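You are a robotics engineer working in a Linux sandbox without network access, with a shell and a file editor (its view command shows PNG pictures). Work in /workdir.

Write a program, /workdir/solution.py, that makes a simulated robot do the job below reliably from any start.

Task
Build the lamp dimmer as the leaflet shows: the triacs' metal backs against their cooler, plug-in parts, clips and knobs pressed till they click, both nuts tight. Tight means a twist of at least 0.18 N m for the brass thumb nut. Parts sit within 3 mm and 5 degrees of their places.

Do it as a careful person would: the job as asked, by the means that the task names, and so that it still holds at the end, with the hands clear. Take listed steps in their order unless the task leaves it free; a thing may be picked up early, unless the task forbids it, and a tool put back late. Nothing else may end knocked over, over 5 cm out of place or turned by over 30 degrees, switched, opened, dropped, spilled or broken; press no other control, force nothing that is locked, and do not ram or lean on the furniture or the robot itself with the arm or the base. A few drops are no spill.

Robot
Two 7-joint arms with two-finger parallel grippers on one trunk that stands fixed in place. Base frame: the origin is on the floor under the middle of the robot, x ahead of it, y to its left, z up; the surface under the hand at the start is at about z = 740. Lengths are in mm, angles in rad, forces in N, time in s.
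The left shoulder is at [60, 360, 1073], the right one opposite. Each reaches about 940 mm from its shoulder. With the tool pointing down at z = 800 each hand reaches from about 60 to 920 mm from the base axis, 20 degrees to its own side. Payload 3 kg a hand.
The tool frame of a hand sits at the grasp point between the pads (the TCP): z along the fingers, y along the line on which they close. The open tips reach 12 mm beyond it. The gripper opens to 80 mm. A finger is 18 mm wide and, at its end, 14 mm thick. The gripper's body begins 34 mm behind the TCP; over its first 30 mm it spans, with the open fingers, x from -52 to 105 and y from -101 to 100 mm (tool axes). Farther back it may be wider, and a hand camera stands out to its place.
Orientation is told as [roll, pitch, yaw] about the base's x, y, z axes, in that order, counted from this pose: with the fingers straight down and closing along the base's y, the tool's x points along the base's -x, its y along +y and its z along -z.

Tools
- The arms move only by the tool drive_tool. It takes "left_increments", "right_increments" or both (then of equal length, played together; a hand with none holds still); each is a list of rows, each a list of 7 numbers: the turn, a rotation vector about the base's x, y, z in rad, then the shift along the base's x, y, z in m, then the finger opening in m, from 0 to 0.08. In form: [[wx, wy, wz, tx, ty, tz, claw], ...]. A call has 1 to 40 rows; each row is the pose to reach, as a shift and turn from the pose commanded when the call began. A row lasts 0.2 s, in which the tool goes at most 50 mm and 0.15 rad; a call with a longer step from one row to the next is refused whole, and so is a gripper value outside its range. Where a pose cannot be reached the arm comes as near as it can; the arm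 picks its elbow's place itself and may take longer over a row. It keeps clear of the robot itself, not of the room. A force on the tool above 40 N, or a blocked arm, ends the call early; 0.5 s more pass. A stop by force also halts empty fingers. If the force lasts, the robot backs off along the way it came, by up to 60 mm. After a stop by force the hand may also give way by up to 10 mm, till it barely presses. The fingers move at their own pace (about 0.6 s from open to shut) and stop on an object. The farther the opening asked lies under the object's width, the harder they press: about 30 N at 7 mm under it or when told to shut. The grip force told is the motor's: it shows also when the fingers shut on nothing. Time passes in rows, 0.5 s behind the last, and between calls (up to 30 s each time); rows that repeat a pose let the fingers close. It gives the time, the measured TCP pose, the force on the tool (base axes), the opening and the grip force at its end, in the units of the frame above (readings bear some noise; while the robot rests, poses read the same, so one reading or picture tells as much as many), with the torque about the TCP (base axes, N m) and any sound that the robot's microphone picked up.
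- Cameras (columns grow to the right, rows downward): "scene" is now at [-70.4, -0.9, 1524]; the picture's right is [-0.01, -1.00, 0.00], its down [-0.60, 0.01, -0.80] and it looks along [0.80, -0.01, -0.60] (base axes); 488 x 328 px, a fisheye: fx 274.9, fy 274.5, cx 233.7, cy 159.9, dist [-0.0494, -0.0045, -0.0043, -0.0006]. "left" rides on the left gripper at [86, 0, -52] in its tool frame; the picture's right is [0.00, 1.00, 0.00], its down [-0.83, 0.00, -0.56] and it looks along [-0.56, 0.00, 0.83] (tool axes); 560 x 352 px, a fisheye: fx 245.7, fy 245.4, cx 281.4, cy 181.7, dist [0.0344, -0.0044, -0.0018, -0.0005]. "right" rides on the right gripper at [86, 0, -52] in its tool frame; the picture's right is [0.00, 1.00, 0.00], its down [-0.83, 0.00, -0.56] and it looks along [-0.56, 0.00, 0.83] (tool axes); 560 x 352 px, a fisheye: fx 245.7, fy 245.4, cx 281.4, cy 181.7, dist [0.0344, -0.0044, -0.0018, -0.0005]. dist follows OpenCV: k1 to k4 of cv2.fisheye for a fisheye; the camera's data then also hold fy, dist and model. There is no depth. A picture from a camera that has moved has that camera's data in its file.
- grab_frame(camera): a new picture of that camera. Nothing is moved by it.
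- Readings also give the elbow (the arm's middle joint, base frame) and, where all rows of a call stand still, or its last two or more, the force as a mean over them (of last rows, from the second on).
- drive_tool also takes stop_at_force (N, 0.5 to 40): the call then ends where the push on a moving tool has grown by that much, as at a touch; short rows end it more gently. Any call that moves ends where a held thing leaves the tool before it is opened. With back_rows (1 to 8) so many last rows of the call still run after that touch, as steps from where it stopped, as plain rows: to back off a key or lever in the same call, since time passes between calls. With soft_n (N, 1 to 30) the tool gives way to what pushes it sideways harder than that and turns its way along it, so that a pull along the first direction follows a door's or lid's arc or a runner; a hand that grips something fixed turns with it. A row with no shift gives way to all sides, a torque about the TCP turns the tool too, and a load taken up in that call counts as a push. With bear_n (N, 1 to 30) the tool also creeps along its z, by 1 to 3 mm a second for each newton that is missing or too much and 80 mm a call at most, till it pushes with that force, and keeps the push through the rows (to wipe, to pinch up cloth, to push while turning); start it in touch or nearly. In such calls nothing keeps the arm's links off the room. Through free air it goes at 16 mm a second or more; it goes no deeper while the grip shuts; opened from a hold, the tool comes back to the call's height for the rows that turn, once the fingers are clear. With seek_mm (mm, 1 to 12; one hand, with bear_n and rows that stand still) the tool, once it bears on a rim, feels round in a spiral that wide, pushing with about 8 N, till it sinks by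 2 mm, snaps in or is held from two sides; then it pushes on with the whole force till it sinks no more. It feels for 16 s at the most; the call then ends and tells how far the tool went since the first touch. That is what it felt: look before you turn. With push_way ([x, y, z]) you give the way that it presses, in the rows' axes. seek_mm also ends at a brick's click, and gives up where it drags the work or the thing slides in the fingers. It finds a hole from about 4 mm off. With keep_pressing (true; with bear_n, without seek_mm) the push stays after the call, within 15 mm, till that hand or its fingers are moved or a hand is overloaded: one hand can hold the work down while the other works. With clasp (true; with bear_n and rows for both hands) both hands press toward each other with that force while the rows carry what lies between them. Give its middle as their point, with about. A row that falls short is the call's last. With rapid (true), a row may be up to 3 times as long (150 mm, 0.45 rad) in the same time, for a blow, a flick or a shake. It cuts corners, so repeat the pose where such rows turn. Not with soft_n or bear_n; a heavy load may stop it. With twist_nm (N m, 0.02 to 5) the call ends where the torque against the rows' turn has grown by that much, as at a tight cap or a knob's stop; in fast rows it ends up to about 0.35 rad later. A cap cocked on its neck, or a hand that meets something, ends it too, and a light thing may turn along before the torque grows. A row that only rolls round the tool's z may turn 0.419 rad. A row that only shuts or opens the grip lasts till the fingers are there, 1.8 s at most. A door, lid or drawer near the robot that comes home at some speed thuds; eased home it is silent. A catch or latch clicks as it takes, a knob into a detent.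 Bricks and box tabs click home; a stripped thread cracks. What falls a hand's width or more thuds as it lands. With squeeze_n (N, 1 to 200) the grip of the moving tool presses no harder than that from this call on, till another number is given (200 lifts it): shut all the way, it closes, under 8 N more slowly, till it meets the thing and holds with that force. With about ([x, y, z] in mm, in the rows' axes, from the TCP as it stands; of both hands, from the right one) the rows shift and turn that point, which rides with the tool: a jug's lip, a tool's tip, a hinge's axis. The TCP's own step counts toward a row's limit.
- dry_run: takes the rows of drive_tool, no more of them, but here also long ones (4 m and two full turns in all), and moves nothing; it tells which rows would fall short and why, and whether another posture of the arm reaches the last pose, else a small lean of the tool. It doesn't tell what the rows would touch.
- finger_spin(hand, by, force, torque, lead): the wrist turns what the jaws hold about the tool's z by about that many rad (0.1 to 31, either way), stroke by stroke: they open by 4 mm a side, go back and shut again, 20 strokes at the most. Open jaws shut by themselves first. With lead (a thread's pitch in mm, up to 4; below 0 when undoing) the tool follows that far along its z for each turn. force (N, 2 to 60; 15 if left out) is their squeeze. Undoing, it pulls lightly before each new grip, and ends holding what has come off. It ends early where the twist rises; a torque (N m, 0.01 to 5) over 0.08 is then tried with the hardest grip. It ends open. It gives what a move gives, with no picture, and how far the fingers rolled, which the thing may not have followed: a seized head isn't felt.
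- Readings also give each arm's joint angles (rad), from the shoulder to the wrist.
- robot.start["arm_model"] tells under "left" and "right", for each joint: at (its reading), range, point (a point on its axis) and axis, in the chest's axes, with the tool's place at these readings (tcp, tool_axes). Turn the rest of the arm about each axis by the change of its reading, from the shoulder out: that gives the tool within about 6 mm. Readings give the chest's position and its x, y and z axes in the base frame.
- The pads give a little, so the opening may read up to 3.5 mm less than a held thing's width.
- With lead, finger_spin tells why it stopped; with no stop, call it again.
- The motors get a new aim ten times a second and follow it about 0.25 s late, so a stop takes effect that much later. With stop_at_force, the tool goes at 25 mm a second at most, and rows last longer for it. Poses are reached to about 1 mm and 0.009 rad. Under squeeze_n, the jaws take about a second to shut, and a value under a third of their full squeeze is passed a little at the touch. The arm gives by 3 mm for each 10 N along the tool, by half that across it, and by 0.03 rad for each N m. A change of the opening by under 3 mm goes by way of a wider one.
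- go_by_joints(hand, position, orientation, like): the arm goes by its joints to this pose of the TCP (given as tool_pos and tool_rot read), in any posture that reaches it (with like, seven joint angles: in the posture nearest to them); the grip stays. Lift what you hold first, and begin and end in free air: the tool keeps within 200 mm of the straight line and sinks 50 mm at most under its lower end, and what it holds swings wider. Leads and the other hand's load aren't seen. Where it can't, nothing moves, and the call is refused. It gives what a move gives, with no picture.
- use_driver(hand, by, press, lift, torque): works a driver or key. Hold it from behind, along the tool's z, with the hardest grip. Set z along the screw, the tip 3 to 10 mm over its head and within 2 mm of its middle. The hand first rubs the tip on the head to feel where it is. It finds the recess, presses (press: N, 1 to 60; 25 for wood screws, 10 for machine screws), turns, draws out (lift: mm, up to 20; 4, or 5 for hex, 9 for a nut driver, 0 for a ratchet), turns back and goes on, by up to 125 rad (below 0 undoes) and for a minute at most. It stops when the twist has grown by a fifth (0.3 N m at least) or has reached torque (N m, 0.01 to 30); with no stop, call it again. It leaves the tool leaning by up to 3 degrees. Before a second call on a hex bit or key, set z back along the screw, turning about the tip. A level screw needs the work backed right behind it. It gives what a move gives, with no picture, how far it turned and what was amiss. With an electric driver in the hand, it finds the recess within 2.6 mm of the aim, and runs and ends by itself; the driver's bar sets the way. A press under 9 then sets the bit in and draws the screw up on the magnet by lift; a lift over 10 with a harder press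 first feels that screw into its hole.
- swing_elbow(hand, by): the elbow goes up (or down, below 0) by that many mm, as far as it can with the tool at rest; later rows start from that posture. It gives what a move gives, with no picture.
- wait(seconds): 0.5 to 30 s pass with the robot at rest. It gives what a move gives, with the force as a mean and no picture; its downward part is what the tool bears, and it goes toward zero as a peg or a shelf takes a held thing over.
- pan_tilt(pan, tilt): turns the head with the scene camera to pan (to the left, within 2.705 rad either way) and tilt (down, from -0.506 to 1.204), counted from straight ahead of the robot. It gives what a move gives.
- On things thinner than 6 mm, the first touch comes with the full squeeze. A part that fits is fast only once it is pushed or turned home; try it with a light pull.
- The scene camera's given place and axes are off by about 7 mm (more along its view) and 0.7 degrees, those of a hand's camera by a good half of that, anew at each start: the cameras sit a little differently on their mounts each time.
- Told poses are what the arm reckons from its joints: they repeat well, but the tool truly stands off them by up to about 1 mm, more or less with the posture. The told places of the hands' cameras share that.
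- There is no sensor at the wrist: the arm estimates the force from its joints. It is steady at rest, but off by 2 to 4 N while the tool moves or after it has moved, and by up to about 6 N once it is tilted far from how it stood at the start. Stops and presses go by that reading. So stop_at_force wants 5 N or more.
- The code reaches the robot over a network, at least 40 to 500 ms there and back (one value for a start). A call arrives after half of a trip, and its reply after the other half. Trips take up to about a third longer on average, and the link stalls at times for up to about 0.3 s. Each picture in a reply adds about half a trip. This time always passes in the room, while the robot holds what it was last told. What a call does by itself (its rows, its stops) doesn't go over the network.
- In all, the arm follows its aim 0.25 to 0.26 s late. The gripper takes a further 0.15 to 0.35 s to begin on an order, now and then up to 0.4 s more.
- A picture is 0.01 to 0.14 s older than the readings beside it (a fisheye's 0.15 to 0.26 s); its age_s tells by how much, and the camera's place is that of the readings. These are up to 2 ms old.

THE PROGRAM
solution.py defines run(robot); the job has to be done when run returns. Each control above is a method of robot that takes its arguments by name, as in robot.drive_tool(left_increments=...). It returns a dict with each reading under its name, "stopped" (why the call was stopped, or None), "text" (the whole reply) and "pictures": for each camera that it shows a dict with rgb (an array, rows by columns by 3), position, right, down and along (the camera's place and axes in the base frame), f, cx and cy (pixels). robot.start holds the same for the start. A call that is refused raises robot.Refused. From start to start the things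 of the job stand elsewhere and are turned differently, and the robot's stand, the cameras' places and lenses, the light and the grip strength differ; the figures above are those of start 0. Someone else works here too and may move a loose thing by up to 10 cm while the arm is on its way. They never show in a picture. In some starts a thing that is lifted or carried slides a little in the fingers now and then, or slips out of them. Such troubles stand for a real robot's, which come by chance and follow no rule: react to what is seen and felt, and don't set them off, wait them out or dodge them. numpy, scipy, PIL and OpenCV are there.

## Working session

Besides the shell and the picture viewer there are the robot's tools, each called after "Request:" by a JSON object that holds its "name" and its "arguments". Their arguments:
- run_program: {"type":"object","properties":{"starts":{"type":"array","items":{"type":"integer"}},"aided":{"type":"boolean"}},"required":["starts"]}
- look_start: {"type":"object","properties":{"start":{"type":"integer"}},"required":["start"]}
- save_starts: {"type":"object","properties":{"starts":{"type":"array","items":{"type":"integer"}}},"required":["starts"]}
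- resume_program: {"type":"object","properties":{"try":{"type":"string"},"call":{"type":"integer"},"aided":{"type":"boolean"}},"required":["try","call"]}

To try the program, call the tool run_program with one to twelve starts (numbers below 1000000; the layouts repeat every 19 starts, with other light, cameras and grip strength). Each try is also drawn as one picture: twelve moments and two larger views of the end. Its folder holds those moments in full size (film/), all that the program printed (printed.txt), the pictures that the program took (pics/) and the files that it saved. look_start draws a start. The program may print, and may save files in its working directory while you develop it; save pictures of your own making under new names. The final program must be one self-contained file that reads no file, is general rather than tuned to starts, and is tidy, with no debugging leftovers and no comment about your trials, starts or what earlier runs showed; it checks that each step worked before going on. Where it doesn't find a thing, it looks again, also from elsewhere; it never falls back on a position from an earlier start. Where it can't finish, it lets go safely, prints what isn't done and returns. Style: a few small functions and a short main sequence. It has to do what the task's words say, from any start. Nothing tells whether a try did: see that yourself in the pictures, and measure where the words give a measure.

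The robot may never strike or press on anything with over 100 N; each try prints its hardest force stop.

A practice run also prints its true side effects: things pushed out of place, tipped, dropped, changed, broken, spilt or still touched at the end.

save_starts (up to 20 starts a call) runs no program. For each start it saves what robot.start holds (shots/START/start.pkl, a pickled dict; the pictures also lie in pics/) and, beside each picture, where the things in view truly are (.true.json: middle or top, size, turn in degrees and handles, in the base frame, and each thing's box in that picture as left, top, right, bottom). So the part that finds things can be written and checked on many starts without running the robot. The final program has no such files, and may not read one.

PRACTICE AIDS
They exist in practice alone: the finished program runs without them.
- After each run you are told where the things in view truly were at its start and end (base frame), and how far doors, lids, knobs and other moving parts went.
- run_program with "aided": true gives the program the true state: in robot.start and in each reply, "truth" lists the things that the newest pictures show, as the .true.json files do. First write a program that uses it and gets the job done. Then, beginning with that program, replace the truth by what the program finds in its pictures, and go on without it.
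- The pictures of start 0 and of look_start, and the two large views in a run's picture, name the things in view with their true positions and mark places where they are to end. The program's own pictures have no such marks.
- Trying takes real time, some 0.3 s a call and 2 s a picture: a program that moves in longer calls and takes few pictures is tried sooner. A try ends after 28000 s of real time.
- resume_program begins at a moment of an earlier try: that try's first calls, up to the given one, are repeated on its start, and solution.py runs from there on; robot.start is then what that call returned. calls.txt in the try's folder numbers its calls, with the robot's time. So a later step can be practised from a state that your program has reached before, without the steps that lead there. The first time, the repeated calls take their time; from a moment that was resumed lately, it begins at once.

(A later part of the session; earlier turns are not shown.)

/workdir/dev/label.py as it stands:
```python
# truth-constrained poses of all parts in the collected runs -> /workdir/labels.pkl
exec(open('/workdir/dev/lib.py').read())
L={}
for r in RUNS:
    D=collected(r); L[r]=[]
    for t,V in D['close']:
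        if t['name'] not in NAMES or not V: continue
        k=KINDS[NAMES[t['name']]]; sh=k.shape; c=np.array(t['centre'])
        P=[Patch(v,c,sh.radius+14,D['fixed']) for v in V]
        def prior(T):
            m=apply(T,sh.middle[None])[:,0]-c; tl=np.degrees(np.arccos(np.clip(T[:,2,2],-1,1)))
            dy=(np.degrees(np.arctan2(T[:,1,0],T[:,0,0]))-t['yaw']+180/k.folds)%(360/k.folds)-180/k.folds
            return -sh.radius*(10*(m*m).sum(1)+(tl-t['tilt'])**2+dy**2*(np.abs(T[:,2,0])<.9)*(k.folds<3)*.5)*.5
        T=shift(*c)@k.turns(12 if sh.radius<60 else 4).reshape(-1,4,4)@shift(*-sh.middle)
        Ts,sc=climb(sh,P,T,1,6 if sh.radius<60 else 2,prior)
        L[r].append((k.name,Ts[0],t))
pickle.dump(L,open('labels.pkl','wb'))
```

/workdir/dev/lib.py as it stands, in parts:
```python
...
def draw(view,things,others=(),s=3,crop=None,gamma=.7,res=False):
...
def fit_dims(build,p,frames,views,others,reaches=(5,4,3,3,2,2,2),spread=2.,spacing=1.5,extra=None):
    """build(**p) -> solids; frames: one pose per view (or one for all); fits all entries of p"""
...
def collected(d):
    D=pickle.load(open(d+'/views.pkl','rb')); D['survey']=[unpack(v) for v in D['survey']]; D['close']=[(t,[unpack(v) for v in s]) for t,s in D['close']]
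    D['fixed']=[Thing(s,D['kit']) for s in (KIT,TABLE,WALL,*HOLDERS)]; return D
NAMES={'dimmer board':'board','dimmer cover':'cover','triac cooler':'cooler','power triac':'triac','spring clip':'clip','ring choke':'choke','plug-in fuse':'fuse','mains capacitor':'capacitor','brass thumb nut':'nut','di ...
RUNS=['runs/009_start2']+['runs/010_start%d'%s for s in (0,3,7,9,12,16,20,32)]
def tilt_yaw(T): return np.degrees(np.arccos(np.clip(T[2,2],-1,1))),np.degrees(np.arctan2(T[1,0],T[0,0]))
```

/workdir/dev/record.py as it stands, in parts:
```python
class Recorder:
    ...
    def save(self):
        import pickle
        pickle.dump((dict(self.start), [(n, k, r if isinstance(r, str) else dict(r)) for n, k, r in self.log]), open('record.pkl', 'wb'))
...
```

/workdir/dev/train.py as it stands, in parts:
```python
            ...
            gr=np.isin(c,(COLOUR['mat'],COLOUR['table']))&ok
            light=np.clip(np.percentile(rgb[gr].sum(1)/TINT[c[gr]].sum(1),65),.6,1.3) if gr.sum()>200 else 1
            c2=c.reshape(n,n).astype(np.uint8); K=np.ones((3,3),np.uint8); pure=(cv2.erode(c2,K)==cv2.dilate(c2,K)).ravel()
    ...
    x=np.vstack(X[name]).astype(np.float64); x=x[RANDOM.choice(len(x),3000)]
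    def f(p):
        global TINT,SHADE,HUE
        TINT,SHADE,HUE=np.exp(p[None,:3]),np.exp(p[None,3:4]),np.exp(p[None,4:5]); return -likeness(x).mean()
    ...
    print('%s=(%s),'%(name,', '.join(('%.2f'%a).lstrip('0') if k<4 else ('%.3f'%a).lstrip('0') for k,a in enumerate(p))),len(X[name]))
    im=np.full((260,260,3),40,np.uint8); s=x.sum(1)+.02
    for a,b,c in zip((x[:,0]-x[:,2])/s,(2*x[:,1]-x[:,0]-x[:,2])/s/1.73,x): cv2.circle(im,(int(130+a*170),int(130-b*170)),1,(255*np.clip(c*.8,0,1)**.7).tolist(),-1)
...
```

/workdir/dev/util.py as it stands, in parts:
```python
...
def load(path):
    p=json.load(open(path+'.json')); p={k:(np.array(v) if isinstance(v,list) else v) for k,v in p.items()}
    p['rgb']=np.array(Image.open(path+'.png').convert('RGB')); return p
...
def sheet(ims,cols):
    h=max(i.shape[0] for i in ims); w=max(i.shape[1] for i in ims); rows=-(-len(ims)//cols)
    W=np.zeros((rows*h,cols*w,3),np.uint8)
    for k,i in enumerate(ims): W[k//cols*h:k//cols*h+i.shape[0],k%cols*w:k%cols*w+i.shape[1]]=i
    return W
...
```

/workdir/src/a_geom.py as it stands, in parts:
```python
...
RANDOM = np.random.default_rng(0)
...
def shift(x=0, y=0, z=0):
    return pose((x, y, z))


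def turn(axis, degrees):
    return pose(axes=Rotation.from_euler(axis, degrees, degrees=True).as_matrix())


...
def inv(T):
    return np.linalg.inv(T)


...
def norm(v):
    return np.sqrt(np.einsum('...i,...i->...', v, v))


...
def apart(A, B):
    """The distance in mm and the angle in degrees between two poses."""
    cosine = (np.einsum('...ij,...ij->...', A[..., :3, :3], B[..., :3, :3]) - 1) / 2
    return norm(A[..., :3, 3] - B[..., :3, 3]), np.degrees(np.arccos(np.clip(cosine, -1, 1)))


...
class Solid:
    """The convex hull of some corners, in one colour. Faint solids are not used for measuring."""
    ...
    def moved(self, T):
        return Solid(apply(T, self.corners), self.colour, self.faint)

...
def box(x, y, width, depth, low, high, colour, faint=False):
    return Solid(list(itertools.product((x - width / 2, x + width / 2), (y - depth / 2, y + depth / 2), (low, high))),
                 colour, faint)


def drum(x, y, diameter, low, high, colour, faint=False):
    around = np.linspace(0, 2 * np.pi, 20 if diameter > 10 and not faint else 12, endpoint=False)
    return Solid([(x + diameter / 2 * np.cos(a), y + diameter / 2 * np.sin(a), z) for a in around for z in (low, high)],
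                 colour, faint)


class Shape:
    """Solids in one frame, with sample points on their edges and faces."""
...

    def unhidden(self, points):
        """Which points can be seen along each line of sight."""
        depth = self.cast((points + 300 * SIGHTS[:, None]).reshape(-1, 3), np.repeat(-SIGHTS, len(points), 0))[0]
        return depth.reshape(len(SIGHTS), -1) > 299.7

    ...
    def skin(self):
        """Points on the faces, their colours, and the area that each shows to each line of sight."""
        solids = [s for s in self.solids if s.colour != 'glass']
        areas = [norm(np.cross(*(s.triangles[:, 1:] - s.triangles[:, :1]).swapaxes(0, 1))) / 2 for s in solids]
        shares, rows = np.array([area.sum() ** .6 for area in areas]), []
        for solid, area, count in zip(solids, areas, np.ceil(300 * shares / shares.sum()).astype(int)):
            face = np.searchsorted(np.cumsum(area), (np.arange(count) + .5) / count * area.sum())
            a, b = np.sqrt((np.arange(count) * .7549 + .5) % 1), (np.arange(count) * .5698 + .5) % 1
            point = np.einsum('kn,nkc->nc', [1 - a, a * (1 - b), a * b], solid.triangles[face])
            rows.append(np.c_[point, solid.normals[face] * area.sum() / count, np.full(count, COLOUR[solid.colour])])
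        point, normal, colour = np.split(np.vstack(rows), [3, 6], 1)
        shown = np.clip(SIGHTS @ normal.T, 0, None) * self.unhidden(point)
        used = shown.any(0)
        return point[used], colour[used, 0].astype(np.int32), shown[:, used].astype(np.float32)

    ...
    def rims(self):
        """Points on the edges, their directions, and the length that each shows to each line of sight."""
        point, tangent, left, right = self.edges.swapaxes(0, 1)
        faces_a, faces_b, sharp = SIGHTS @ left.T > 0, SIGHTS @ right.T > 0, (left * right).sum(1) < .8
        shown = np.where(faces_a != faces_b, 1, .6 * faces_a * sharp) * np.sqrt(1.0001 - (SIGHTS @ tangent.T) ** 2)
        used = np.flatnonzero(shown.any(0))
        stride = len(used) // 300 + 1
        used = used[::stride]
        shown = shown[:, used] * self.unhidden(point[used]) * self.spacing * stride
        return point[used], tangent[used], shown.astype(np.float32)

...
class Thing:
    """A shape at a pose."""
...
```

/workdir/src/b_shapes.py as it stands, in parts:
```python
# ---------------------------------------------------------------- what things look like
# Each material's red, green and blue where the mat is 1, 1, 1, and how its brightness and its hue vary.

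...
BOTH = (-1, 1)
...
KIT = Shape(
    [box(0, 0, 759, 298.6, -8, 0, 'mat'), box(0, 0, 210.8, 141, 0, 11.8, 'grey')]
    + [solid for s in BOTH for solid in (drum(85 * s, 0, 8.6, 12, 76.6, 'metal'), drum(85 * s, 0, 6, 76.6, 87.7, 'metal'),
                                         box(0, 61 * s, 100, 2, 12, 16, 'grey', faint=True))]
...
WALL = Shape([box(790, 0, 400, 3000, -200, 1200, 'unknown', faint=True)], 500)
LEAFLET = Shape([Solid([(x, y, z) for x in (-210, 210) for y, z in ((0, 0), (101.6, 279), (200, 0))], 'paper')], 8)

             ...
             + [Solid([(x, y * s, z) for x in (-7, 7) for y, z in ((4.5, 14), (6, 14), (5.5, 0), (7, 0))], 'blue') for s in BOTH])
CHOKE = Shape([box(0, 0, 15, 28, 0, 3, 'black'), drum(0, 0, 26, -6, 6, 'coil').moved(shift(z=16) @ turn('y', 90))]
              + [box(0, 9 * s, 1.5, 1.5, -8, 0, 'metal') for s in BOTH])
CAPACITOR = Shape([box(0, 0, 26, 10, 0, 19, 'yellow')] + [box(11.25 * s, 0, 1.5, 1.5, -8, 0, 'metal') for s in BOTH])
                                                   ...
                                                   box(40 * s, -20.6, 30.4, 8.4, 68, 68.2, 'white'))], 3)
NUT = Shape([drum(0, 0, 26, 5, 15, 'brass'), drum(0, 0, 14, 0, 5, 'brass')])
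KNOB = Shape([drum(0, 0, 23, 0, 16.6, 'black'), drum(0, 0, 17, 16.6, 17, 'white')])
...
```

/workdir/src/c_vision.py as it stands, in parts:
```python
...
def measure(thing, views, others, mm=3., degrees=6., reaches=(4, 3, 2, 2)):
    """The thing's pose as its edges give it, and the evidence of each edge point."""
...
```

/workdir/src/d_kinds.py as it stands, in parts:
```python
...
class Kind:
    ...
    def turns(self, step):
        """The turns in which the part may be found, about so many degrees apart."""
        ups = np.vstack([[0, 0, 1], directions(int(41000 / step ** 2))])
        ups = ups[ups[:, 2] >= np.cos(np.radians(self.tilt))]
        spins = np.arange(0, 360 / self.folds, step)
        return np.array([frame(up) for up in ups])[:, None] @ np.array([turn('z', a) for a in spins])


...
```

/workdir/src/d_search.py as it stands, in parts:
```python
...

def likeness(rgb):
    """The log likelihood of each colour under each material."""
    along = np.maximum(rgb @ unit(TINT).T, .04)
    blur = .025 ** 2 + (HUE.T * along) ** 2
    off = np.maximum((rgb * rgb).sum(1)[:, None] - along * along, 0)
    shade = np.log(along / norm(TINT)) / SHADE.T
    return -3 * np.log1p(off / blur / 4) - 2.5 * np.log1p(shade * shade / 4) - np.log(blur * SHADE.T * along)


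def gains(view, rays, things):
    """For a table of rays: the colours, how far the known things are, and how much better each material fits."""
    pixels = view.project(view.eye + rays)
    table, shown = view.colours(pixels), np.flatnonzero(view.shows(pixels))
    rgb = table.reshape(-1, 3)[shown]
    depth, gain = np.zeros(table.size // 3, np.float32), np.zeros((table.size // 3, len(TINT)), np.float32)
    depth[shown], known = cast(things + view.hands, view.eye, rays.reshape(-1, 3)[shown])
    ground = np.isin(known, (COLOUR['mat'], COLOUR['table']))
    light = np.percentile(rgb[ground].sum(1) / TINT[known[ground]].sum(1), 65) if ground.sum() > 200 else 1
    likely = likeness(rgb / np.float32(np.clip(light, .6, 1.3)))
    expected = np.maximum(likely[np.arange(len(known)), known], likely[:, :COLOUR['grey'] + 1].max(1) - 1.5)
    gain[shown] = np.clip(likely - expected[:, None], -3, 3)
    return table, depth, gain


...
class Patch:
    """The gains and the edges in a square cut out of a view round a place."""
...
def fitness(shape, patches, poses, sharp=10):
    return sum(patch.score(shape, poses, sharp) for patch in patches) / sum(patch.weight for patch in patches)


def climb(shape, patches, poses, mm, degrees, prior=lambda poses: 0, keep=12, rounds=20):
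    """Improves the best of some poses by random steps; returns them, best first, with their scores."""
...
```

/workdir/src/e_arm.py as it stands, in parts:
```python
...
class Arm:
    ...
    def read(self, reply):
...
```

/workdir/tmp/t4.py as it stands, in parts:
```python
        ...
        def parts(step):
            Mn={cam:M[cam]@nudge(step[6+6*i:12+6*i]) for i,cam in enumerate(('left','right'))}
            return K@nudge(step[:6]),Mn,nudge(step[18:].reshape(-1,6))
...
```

View /tmp/s.png

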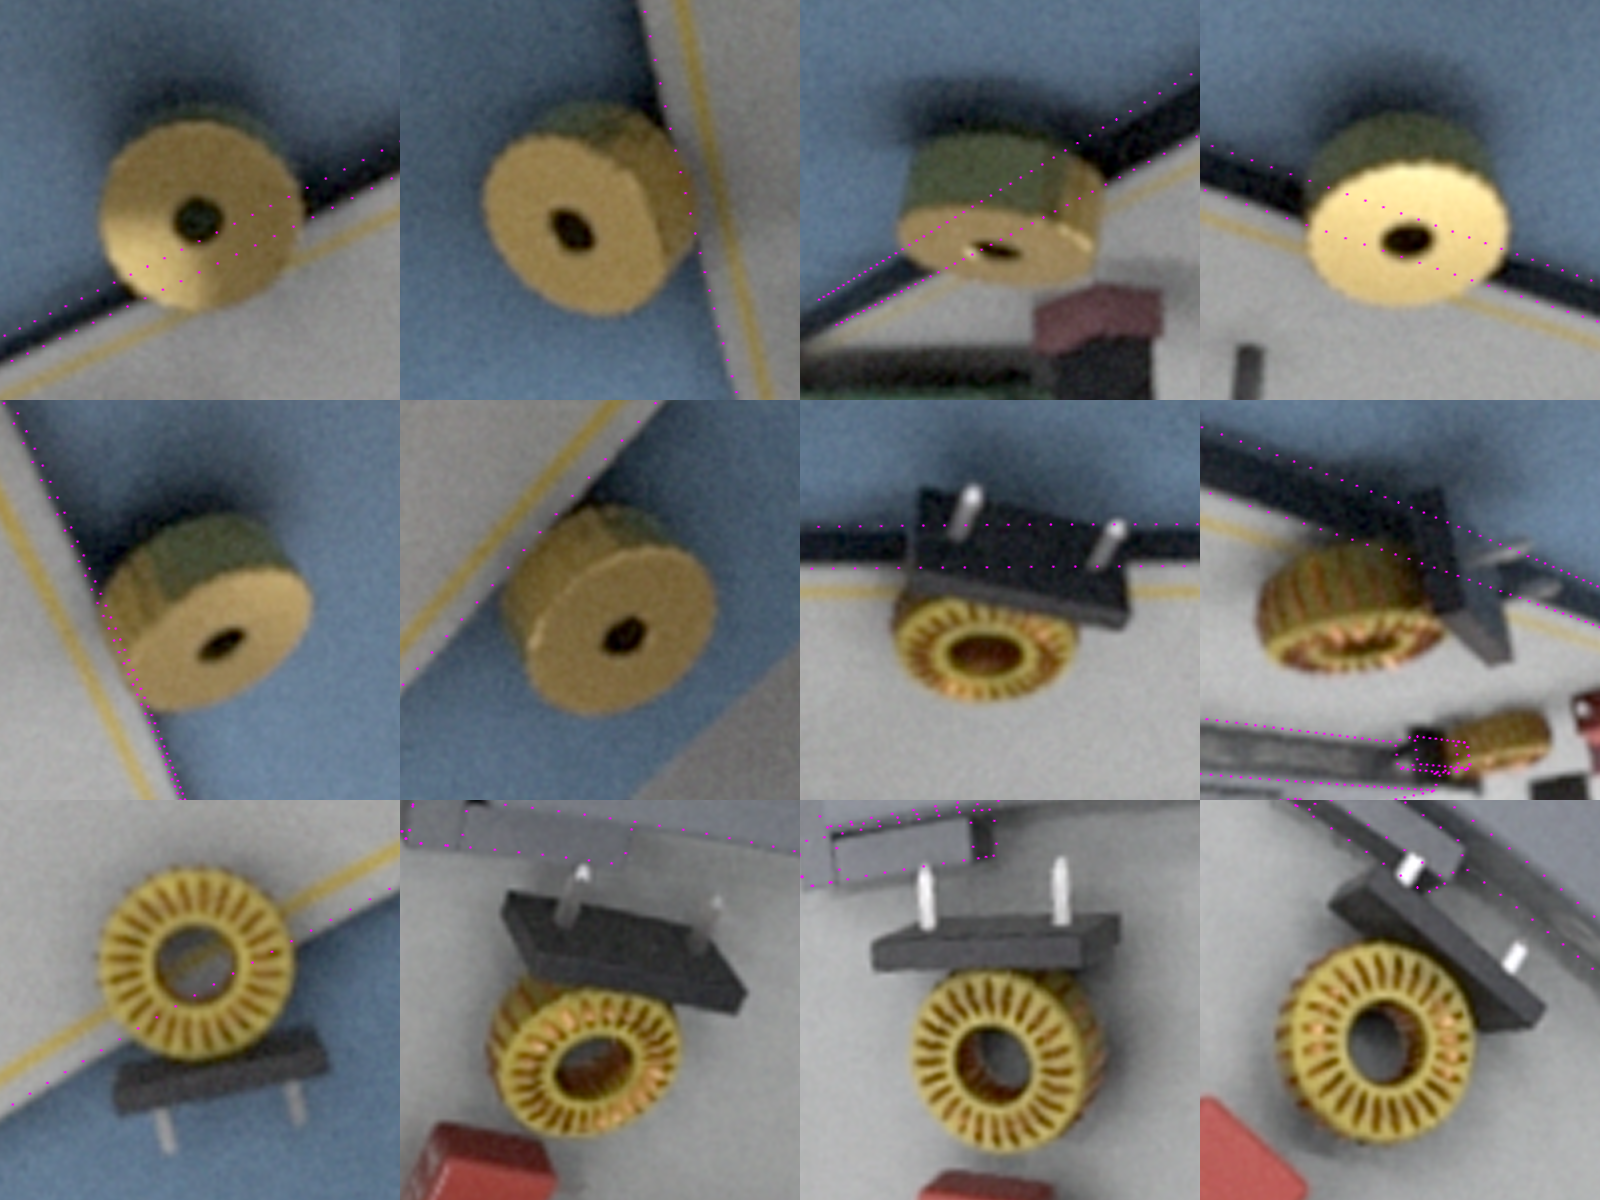

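```bash
cd /workdir; python3 - <<'E'
p='src/b_shapes.py'; s=open(p).read()
a=s.index("# Each material's"); b=s.index('BOTH =')
s=s[:a]+'''# Each material's red, green and blue where the mat is 1, 1, 1, and how far it strays from them in
# brightness, in red against blue and in green (a triangular root of the covariance of the logarithms).

TINTS = dict(
    unknown=(.6, .6, .6, .8, 0, .3, 0, 0, .2),
    glass=(.6, .6, .6, .8, 0, .3, 0, 0, .2),
    metal=(.69, .69, .7, .4, 0, .08, 0, 0, .05),
    mat=(.96, .96, .96, .14, 0, .03, 0, 0, .03),
    table=(.49, .67, .86, .17, 0, .05, 0, 0, .03),
    pink=(.75, .5, .54, .4, 0, .08, 0, 0, .08),
    grey=(.47, .48, .5, .45, 0, .04, 0, 0, .04),
    black=(.19, .19, .2, .4, 0, .08, 0, 0, .06),
    blue=(.3, .37, .48, .3, 0, .08, 0, 0, .04),
    green=(.29, .52, .38, .25, 0, .08, 0, 0, .1),
    white=(1.19, 1.16, 1.15, .2, 0, .03, 0, 0, .03),
    yellow=(.87, .73, .3, .4, 0, .25, 0, 0, .1),
    red=(.93, .35, .33, .25, 0, .15, 0, 0, .1),
    brass=(.8, .7, .4, .5, 0, .2, 0, 0, .08),
    coil=(.68, .54, .23, .45, 0, .25, 0, 0, .1),
    pad=(.22, .22, .23, .2, 0, .05, 0, 0, .05),
    hand=(.76, .77, .8, .2, 0, .04, 0, 0, .04))
COLOUR = {name: k for k, name in enumerate(TINTS)}
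TINT, SPREAD = np.split(np.array(list(TINTS.values()), np.float32), [3], 1)
'''+s[b:]
s=s.replace("'paper')], 8)","'unknown')], 8)")
s=s.replace("""    [box(0, 0, 759, 298.6, -8, 0, 'mat'), box(0, 0, 210.8, 141, 0, 11.8, 'grey')]
""","""    [box(0, 0, 759, 298.6, -8, -.1, 'black', faint=True), box(0, 0, 759, 298.6, -.1, 0, 'mat'), box(0, 0, 210.8, 141, 0, 11.8, 'grey')]
    + [solid for s in BOTH for solid in (box(0, 144.6 * s, 752, 3, -1, .02, 'yellow', faint=True),
                                         box(374.5 * s, 0, 3, 292, -1, .02, 'yellow', faint=True))]
""")
s=s.replace("""CHOKE = Shape([box(0, 0, 15, 28, 0, 3, 'black'), drum(0, 0, 26, -6, 6, 'coil').moved(shift(z=16) @ turn('y', 90))]
""","""CHOKE = Shape([box(0, 0, 15, 28, 0, 3, 'black')]
              + [drum(0, 0, d, -x, x, colour).moved(shift(z=16) @ turn('y', 90)) for d, x, colour in ((25, 5.5, 'coil'), (10.5, 5.6, 'unknown'))]
""")
s=s.replace("drum(0, 0, 14, 0, 5, 'brass')])","drum(0, 0, 14, 0, 5, 'brass'), drum(0, 0, 6, -.1, 15.1, 'black')])")
open(p,'w').write(s)
p='src/d_search.py'; s=open(p).read()
a=s.index('def likeness'); b=s.index('def gains')
s=s[:a]+'''def tones(rgb):
    return np.log(np.maximum(rgb, 0) + .05) @ np.float32([[1 / 3, .5, -.25], [1 / 3, 0, .5], [1 / 3, -.5, -.25]])


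def likeness(rgb):
    """The log likelihood of each colour under each material."""
    roots = np.zeros((len(TINT), 3, 3), np.float32)
    roots[:, [0, 1, 1, 2, 2, 2], [0, 0, 1, 0, 1, 2]] = SPREAD
    scale = inv(roots)
    off = (tones(rgb) @ scale.reshape(-1, 3).T).reshape(len(rgb), len(TINT), 3) - (scale @ tones(TINT)[..., None])[..., 0]
    return -4 * np.log1p(np.einsum('nck,nck->nc', off, off) / 5) - np.log(np.linalg.det(roots))


'''+s[b:]
open(p,'w').write(s)
p='dev/train.py'; s=open(p).read()
a=s.index('    def f(p):'); b=s.index("    im=np.full((260")
s=s[:a]+'''    y=tones(x); w=np.ones(len(y))
    for it in range(20):
        m=w@y/w.sum(); C=((y-m).T*w)@(y-m)/len(y)+np.diag([.08,.018,.012])**2
        w=8/(5+np.einsum('ni,ij,nj->n',y-m,np.linalg.inv(C),y-m))
    p=np.r_[np.exp(m@np.linalg.inv(np.float32([[1/3,.5,-.25],[1/3,0,.5],[1/3,-.5,-.25]])))-.05,np.linalg.cholesky(C)[np.tril_indices(3)]]
    line='    %s=(%s)'%(name,', '.join(('%.2f'%a if k<4 else '%.3f'%a).replace('0.','.') for k,a in enumerate(p))); print(line,len(X[name]))
    if name not in('unknown','glass'):
        import re; s=open('src/b_shapes.py').read(); s=re.sub(r'    %s=\\([^)]*\\)'%name,line,s); open('src/b_shapes.py','w').write(s)
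'''+s[b:]
open(p,'w').write(s)
E
cat > dev/evalclose.py <<'E'
exec(open('/workdir/dev/lib.py').read())
L=pickle.load(open('labels.pkl','rb')); R={}; bad=[]; NV=int(os.environ.get('NV',3))
for r in RUNS:
    D=collected(r); parts=[Thing(KINDS[n].shape,T) for n,T,t in L[r]]; j=0
    for t,V in D['close']:
        if t['name'] not in NAMES or not V: continue
        p=parts[j]; j+=1; k=KINDS[NAMES[t['name']]]; sh=k.shape; V=V[:NV]
        if len(sys.argv)>1 and k.name not in sys.argv[1:]: continue
        if r.endswith('32') and k.name=='cooler': continue
        others=D['fixed']+[q for q in parts if q is not p]
        c=p.middle+RANDOM.normal(size=3)*2
        P=[Patch(v,c,sh.radius+14,others) for v in V]
        T=shift(*c)@k.turns(20 if sh.radius<60 else 8).reshape(-1,4,4)@shift(*-sh.middle)
        Ts,sc=climb(sh,P,T,2.5,12 if sh.radius<60 else 4)
        M,ev=measure(Thing(sh,Ts[0]),V,others,1,3,(2,2))
        def err(M):
            a=apart(M@k.same,p.T)[1].min() if k.folds<3 else np.degrees(np.arccos(min(1,M[:3,2]@p.T[:3,2])))
            return [norm(Thing(sh,M).middle-t['centre']),a,abs(tilt_yaw(M)[0]-t['tilt'])]
        f=fitness(sh,P,M[None])[:,0]
        R.setdefault(k.name,[]).append(err(Ts[0])+err(M)+[f[0]/f[1],ev.mean()])
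        if err(M)[0]>1.6 or err(M)[1]>5 or err(M)[2]>4:
            print(r,k.name,np.round(R[k.name][-1],1),sc[0].round(),fitness(sh,P,p.T[None])[0].round())
            for v in V[:2]: bad.append(cv2.resize(draw(v,[Thing(sh,M)],others,s=4,crop=float(min(170,sh.radius*1.3*245/norm(v.eye-c)))),(260,260),interpolation=cv2.INTER_AREA))
for n,a in R.items(): print('%-10s'%n,len(a),np.mean(a,0),np.max(a,0)[:6],np.min(a,0)[6:])
if bad: save('/tmp/s.png',sheet(bad[:36],6))
E
export OMP_NUM_THREADS=1 OPENBLAS_NUM_THREADS=1; python3 dev/label.py; python3 dev/train.py >/dev/null; python3 dev/label.py; python3 dev/train.py; time python3 dev/evalclose.py
```

```text
    unknown=(.44, .41, .37, .65, -.143, .187, -.009, .014, .037) 158
    metal=(.66, .66, .67, .41, .005, .059, -.004, -.001, .022) 257
    mat=(.87, .87, .87, .17, .001, .021, .000, .000, .013) 503
    table=(.44, .59, .75, .19, -.003, .050, -.000, -.004, .014) 321
    pink=(.71, .46, .51, .42, -.016, .029, .003, -.010, .018) 247
    grey=(.42, .43, .45, .47, -.006, .028, -.003, .003, .015) 231
    black=(.16, .16, .17, .40, .004, .097, -.005, .000, .026) 385
    blue=(.28, .34, .44, .34, .008, .047, -.001, .002, .016) 117
    green=(.25, .46, .33, .25, .013, .040, -.023, -.031, .033) 53
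    white=(1.05, 1.03, 1.00, .28, -.016, .024, -.007, .002, .013) 114
    yellow=(.92, .80, .43, .28, -.088, .126, -.033, .046, .016) 316
    red=(.84, .32, .30, .25, -.014, .093, .005, -.028, .021) 64
    brass=(.92, .76, .41, .40, -.002, .093, -.005, .011, .019) 129
    coil=(.69, .54, .22, .35, -.074, .130, -.014, .039, .032) 103
    pad=(.20, .20, .21, .20, -.005, .035, -.001, .001, .018) 113
    hand=(.68, .69, .71, .21, -.002, .027, -.000, .000, .014) 103
runs/009_start2 cooler [0.3 8.1 8.2 0.5 5.5 5.7 2.1 0.3] 5197.0 [5003.]
runs/009_start2 choke [0.4 6.3 3.8 0.6 6.4 2.9 1.9 0.5] 1510.0 [1430.]
runs/009_start2 cover [3.  0.4 0.7 2.4 0.3 0.6 1.2 0.6] 1910.0 [898.]
runs/009_start2 fuse [ 5.5 51.3 50.1  5.2 51.  50.   1.9  0.4] 823.0 [901.]
runs/010_start0 nut [1.4 1.4 0.5 1.6 1.6 0.1 2.5 0.5] 1549.0 [1504.]
runs/010_start9 cover [2.3 1.3 1.4 1.7 1.1 1.5 1.2 0.4] 1977.0 [1527.]
runs/010_start9 fuse [ 1.8 12.1 11.1  1.7 11.6 10.5  1.8  0.5] 875.0 [892.]
runs/010_start12 choke [0.9 3.8 4.3 0.9 3.8 4.4 1.9 0.4] 1276.0 [1207.]
runs/010_start16 cooler [2.3 1.2 0.7 1.8 2.  0.5 2.1 0.6] 5513.0 [5273.]
runs/010_start16 nut [1.9 1.4 1.6 2.  0.6 0.8 2.6 0.5] 1504.0 [1495.]
runs/010_start16 board [2.4 6.  5.9 1.9 4.8 4.8 2.  0.3] 38271.0 [33251.]
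runs/010_start16 triac [ 13.1 175.6 173.1  13.3 175.2 173.2  -1.7   0.3] -103.0 [-96.]
runs/010_start16 fuse [1.6 9.3 2.5 1.4 9.8 1.1 2.3 0.5] 1221.0 [1151.]
runs/010_start16 knob [1.6 1.  1.9 1.8 0.7 0.7 1.6 0.7] 832.0 [724.]
runs/010_start16 choke [ 0.8 19.9  1.3  0.9 22.9  2.2  1.7  0.4] 1396.0 [1212.]
runs/010_start16 knob [1.4 0.5 0.8 1.7 0.6 1.1 1.4 0.7] 777.0 [715.]
runs/010_start20 fuse [0.8 4.7 5.6 0.6 4.6 4.8 2.3 0.6] 983.0 [936.]
runs/010_start32 triac [15.4 86.7 83.6 15.9 87.2 84.4  0.5  0.2] 189.0 [144.]
runs/010_start32 fuse [0.7 6.3 4.4 0.6 5.6 3.6 2.4 0.6] 1127.0 [1041.]
runs/010_start32 cover [2.6 1.6 2.  1.9 1.4 1.9 0.2 0.5] 597.0 [304.]
nut        18 [0.89 1.87 1.92 0.88 1.03 0.69 2.62 0.55] [1.86 7.47 6.75 1.96 2.02 1.51] [2.44 0.48]
board      9 [1.86 1.88 1.7  0.84 1.83 0.73 2.27 0.62] [2.61 6.04 5.93 1.89 4.8  4.82] [1.99 0.31]
cooler     8 [1.34 2.44 2.04 0.94 1.64 1.04 2.13 0.5 ] [2.29 8.12 8.24 1.81 5.54 5.69] [1.87 0.3 ]
triac      9 [ 4.02 32.42 31.    3.9  30.89 30.01  0.69  0.5 ] [ 15.44 175.61 173.1   15.92 175.21 173.22] [-1.66  0.22]
clip       18 [0.83 2.34 1.77 0.83 1.81 1.22 2.39 0.49] [1.99 4.64 3.79 1.44 3.85 3.02] [1.8  0.37]
choke      18 [0.8  3.88 2.56 0.76 3.78 2.2  1.95 0.54] [ 1.73 19.94  4.34  1.58 22.92  4.39] [1.69 0.35]
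capacitor  18 [0.81 1.86 1.37 0.74 1.52 0.9  2.91 0.64] [1.27 3.54 4.08 1.33 3.09 2.26] [2.08 0.55]
knob       18 [1.03 1.01 1.12 1.07 0.77 0.55 1.54 0.71] [1.59 2.26 3.47 1.81 1.6  1.6 ] [1.03 0.66]
cover      9 [2.51 1.19 1.36 1.5  0.72 1.27 1.02 0.51] [3.44 2.55 3.77 2.44 1.45 2.25] [0.23 0.39]
fuse       9 [ 1.46 10.49  8.65  1.27 10.14  8.06  2.23  0.54] [ 5.48 51.29 50.1   5.19 50.96 50.05] [1.77 0.4 ]
real	0m24.798s
user	0m24.095s
sys	0m0.368s
```

View /tmp/s.png

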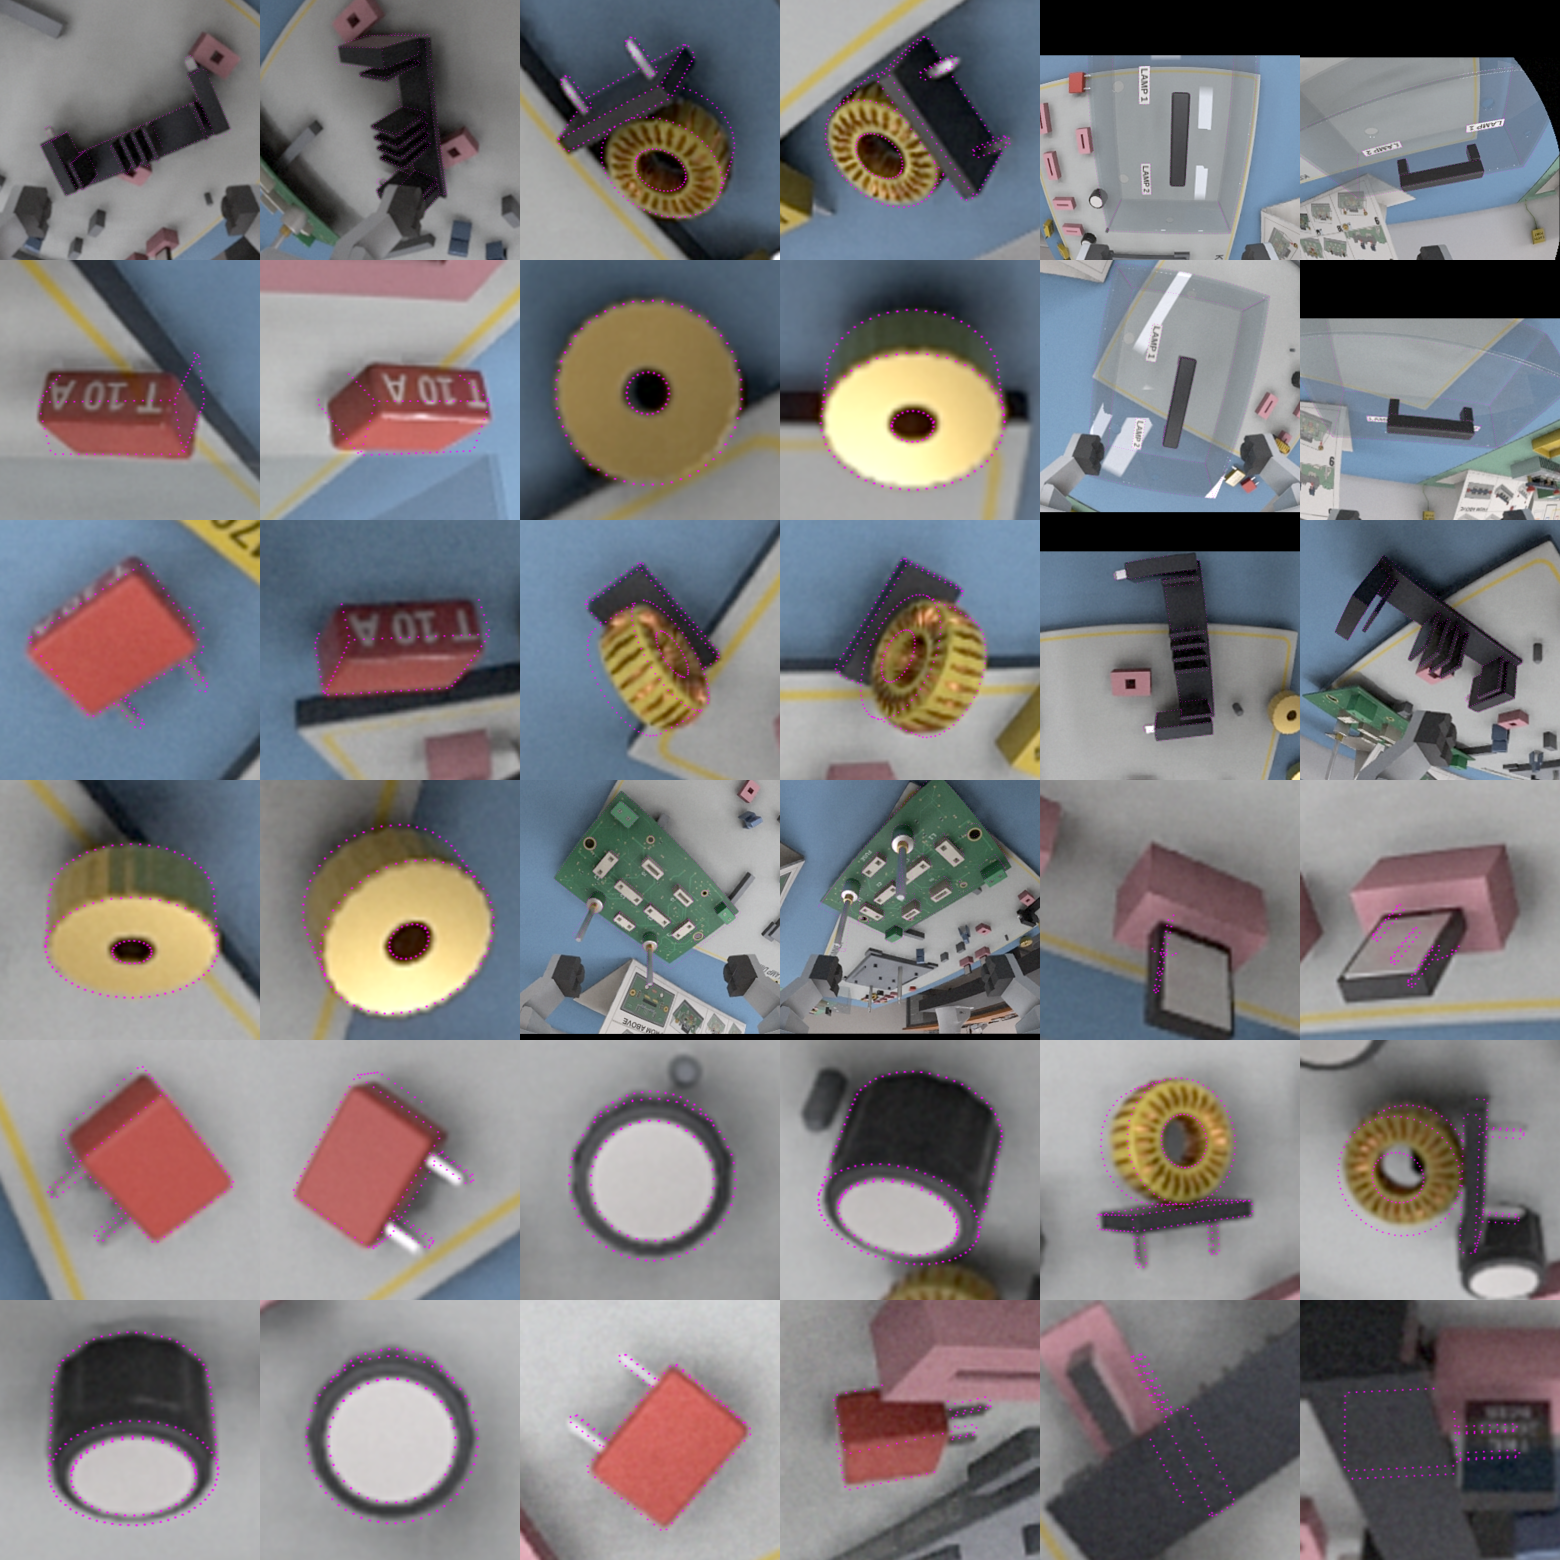

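```bash
cd /workdir; export OMP_NUM_THREADS=1 OPENBLAS_NUM_THREADS=1
sed -i 's/light = np.percentile(rgb\[ground\].sum(1) \/ TINT\[known\[ground\]\].sum(1), 65)/light = np.median(rgb[ground].sum(1) \/ TINT[known[ground]].sum(1))/' src/d_search.py
sed -i 's/np.percentile(rgb\[gr\].sum(1)\/TINT\[c\[gr\]\].sum(1),65)/np.median(rgb[gr].sum(1)\/TINT[c[gr]].sum(1))/' dev/train.py
sed -i 's/    mat=(.87, .87, .87,/    mat=(.96, .96, .96,/; s/    table=(.44, .59, .75,/    table=(.49, .66, .84,/' src/b_shapes.py
python3 - <<'E'
p='src/a_geom.py'; s=open(p).read()
s=s.replace("def unhidden(self, points):","def unhidden(self, points, slack):").replace("> 299.7","> 300 - slack").replace("self.unhidden(point)\n","self.unhidden(point, .01)\n").replace("self.unhidden(point[used])","self.unhidden(point[used], .3)")
open(p,'w').write(s)
E
python3 dev/label.py; python3 dev/train.py > /dev/null
cat > /tmp/a.py <<'E'
exec(open('/workdir/dev/lib.py').read())
L=pickle.load(open('labels.pkl','rb')); I={}
for r in RUNS:
    D=collected(r); j=0
    for t,V in D['close']:
        if t['name'] not in NAMES or not V: continue
        n,T,_=L[r][j]; j+=1
        if not (r.endswith('32') and n in('cooler','triac')): I.setdefault(n,[]).append([T,V,D['fixed'],t])
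ring=lambda d,x,c,z: drum(0,0,d,-x,x,c).moved(shift(z=z)@turn('y',90))
B=dict(
fuse=(lambda w,d,h,px,pl,pw:[box(0,0,w,d,0,h,'red')]+[box(px*s,0,pw,pw,-pl,0,'metal') for s in BOTH],dict(w=24,d=10,h=18,px=7,pl=8,pw=1.5)),
capacitor=(lambda w,d,h,px,pl,pw:[box(0,0,w,d,0,h,'yellow')]+[box(px*s,0,pw,pw,-pl,0,'metal') for s in BOTH],dict(w=26,d=10,h=19,px=11.25,pl=8,pw=1.5)),
choke=(lambda w,d,h,D,x,z,hole,px,pl,pw:[box(0,0,w,d,0,h,'black'),ring(D,x,'coil',z),ring(hole,x+.1,'unknown',z)]+[box(0,px*s,pw,pw,-pl,0,'metal') for s in BOTH],dict(w=15,d=28,h=3,D=25,x=5.5,z=16,hole=10.5,px=9,pl=8,pw=1.5)),
nut=(lambda D,lo,hole:[drum(0,0,D,lo,15,'brass'),drum(0,0,14,0,lo,'brass'),drum(0,0,hole,-.1,15.1,'black')],dict(D=26,lo=5,hole=6)),
knob=(lambda D,h,d,t:[drum(0,0,D,0,h,'black'),drum(0,0,d,h,h+.4,'white')],dict(D=23,h=16.6,d=17,t=0)),
triac=(lambda w,d,h,mw,lo,hi:[box(0,0,w,d,0,h,'black'),box(0,d/2,mw,.2,lo,hi,'metal')],dict(w=16,d=5,h=21,mw=13,lo=2,hi=19)),
clip=(lambda w,tw,td,h,b,bw,tip:[box(0,0,tw,td,b,h,'blue'),box(0,0,w,bw,b-1.5,b,'blue')]+[Solid([(x,y*s,z) for x in(-w/2,w/2) for y,z in((bw/2-1.5,b-1),(bw/2,b-1),(tip/2-1.5,0),(tip/2,0))],'blue') for s in BOTH],dict(w=14,tw=14,td=5,h=25.5,b=15,bw=12,tip=14)),
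cooler=(lambda w,t,lo,h,e,ex,ew,back,f1,f2,f3,pl,py:[box(0,-12+t/2,w,t,lo,h,'black')]+[box(x*s,(back-9)/2,1.5,back+9,lo,e,'black') for x in(f1,f2,f3) for s in BOTH]+[q for s in BOTH for q in(box(ex*s,(back-9)/2,ew,back+9,0,e,'black'),drum(42*s,py,3.6,-pl,0,'metal'))],dict(w=92,t=3,lo=15,h=35,e=31,ex=42,ew=8,back=12,f1=3,f2=9,f3=34,pl=8,py=2.5)))
for n,(build,p) in B.items():
    for it in range(3):
        sh=Shape(build(**p)); F=[];V=[]
        for row in I[n]:
            row[0],ev=measure(Thing(sh,row[0]),row[1],row[2],.5,2,(2,2))
            if norm(Thing(KINDS[n].shape,row[0]).middle-row[3]['centre'])<2: F+=[row[0]]*len(row[1]); V+=row[1]
        if it==2: print(n,len(V),end=' ')
        so=sys.stdout; sys.stdout=so if it==2 else open(os.devnull,'w')
        p=fit_dims(build,p,F,V,[],reaches=(2,2)); sys.stdout=so
E
time python3 /tmp/a.py
```

```text
fuse 27 {'w': 23.42, 'd': 9.55, 'h': 17.61, 'px': 7.46, 'pl': 7.83, 'pw': 1.63} ev 0.68 n 3359
capacitor 54 {'w': 25.8, 'd': 9.65, 'h': 18.62, 'px': 11.19, 'pl': 7.76, 'pw': 1.62} ev 0.73 n 7756
choke 54 {'w': 14.86, 'd': 27.64, 'h': 3.24, 'D': 23.86, 'x': 5.0, 'z': 16.17, 'hole': 10.7, 'px': 8.96, 'pl': 7.7, 'pw': 1.67} ev 0.66 n 12924
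nut 54 {'D': 25.57, 'lo': 5.59, 'hole': 6.69} ev 0.74 n 6841
knob 36 {'D': 22.36, 'h': 16.52, 'd': 17.22, 't': 0.0} ev 0.81 n 5766
triac 24 {'w': 15.55, 'd': 4.58, 'h': 20.88, 'mw': 13.32, 'lo': 0.2, 'hi': 20.71} ev 0.73 n 2927
clip 54 {'w': 13.97, 'tw': 13.43, 'td': 5.29, 'h': 24.97, 'b': 15.31, 'bw': 11.72, 'tip': 14.05} ev 0.58 n 9051
cooler 24 {'w': 91.46, 't': 2.61, 'lo': 14.5, 'h': 35.14, 'e': 31.12, 'ex': 41.86, 'ew': 7.71, 'back': 12.13, 'f1': 2.97, 'f2': 8.98, 'f3': 33.89, 'pl': 6.87, 'py': 1.51} ev 0.60 n 17363
real	0m13.276s
user	0m12.831s
sys	0m0.440s
```

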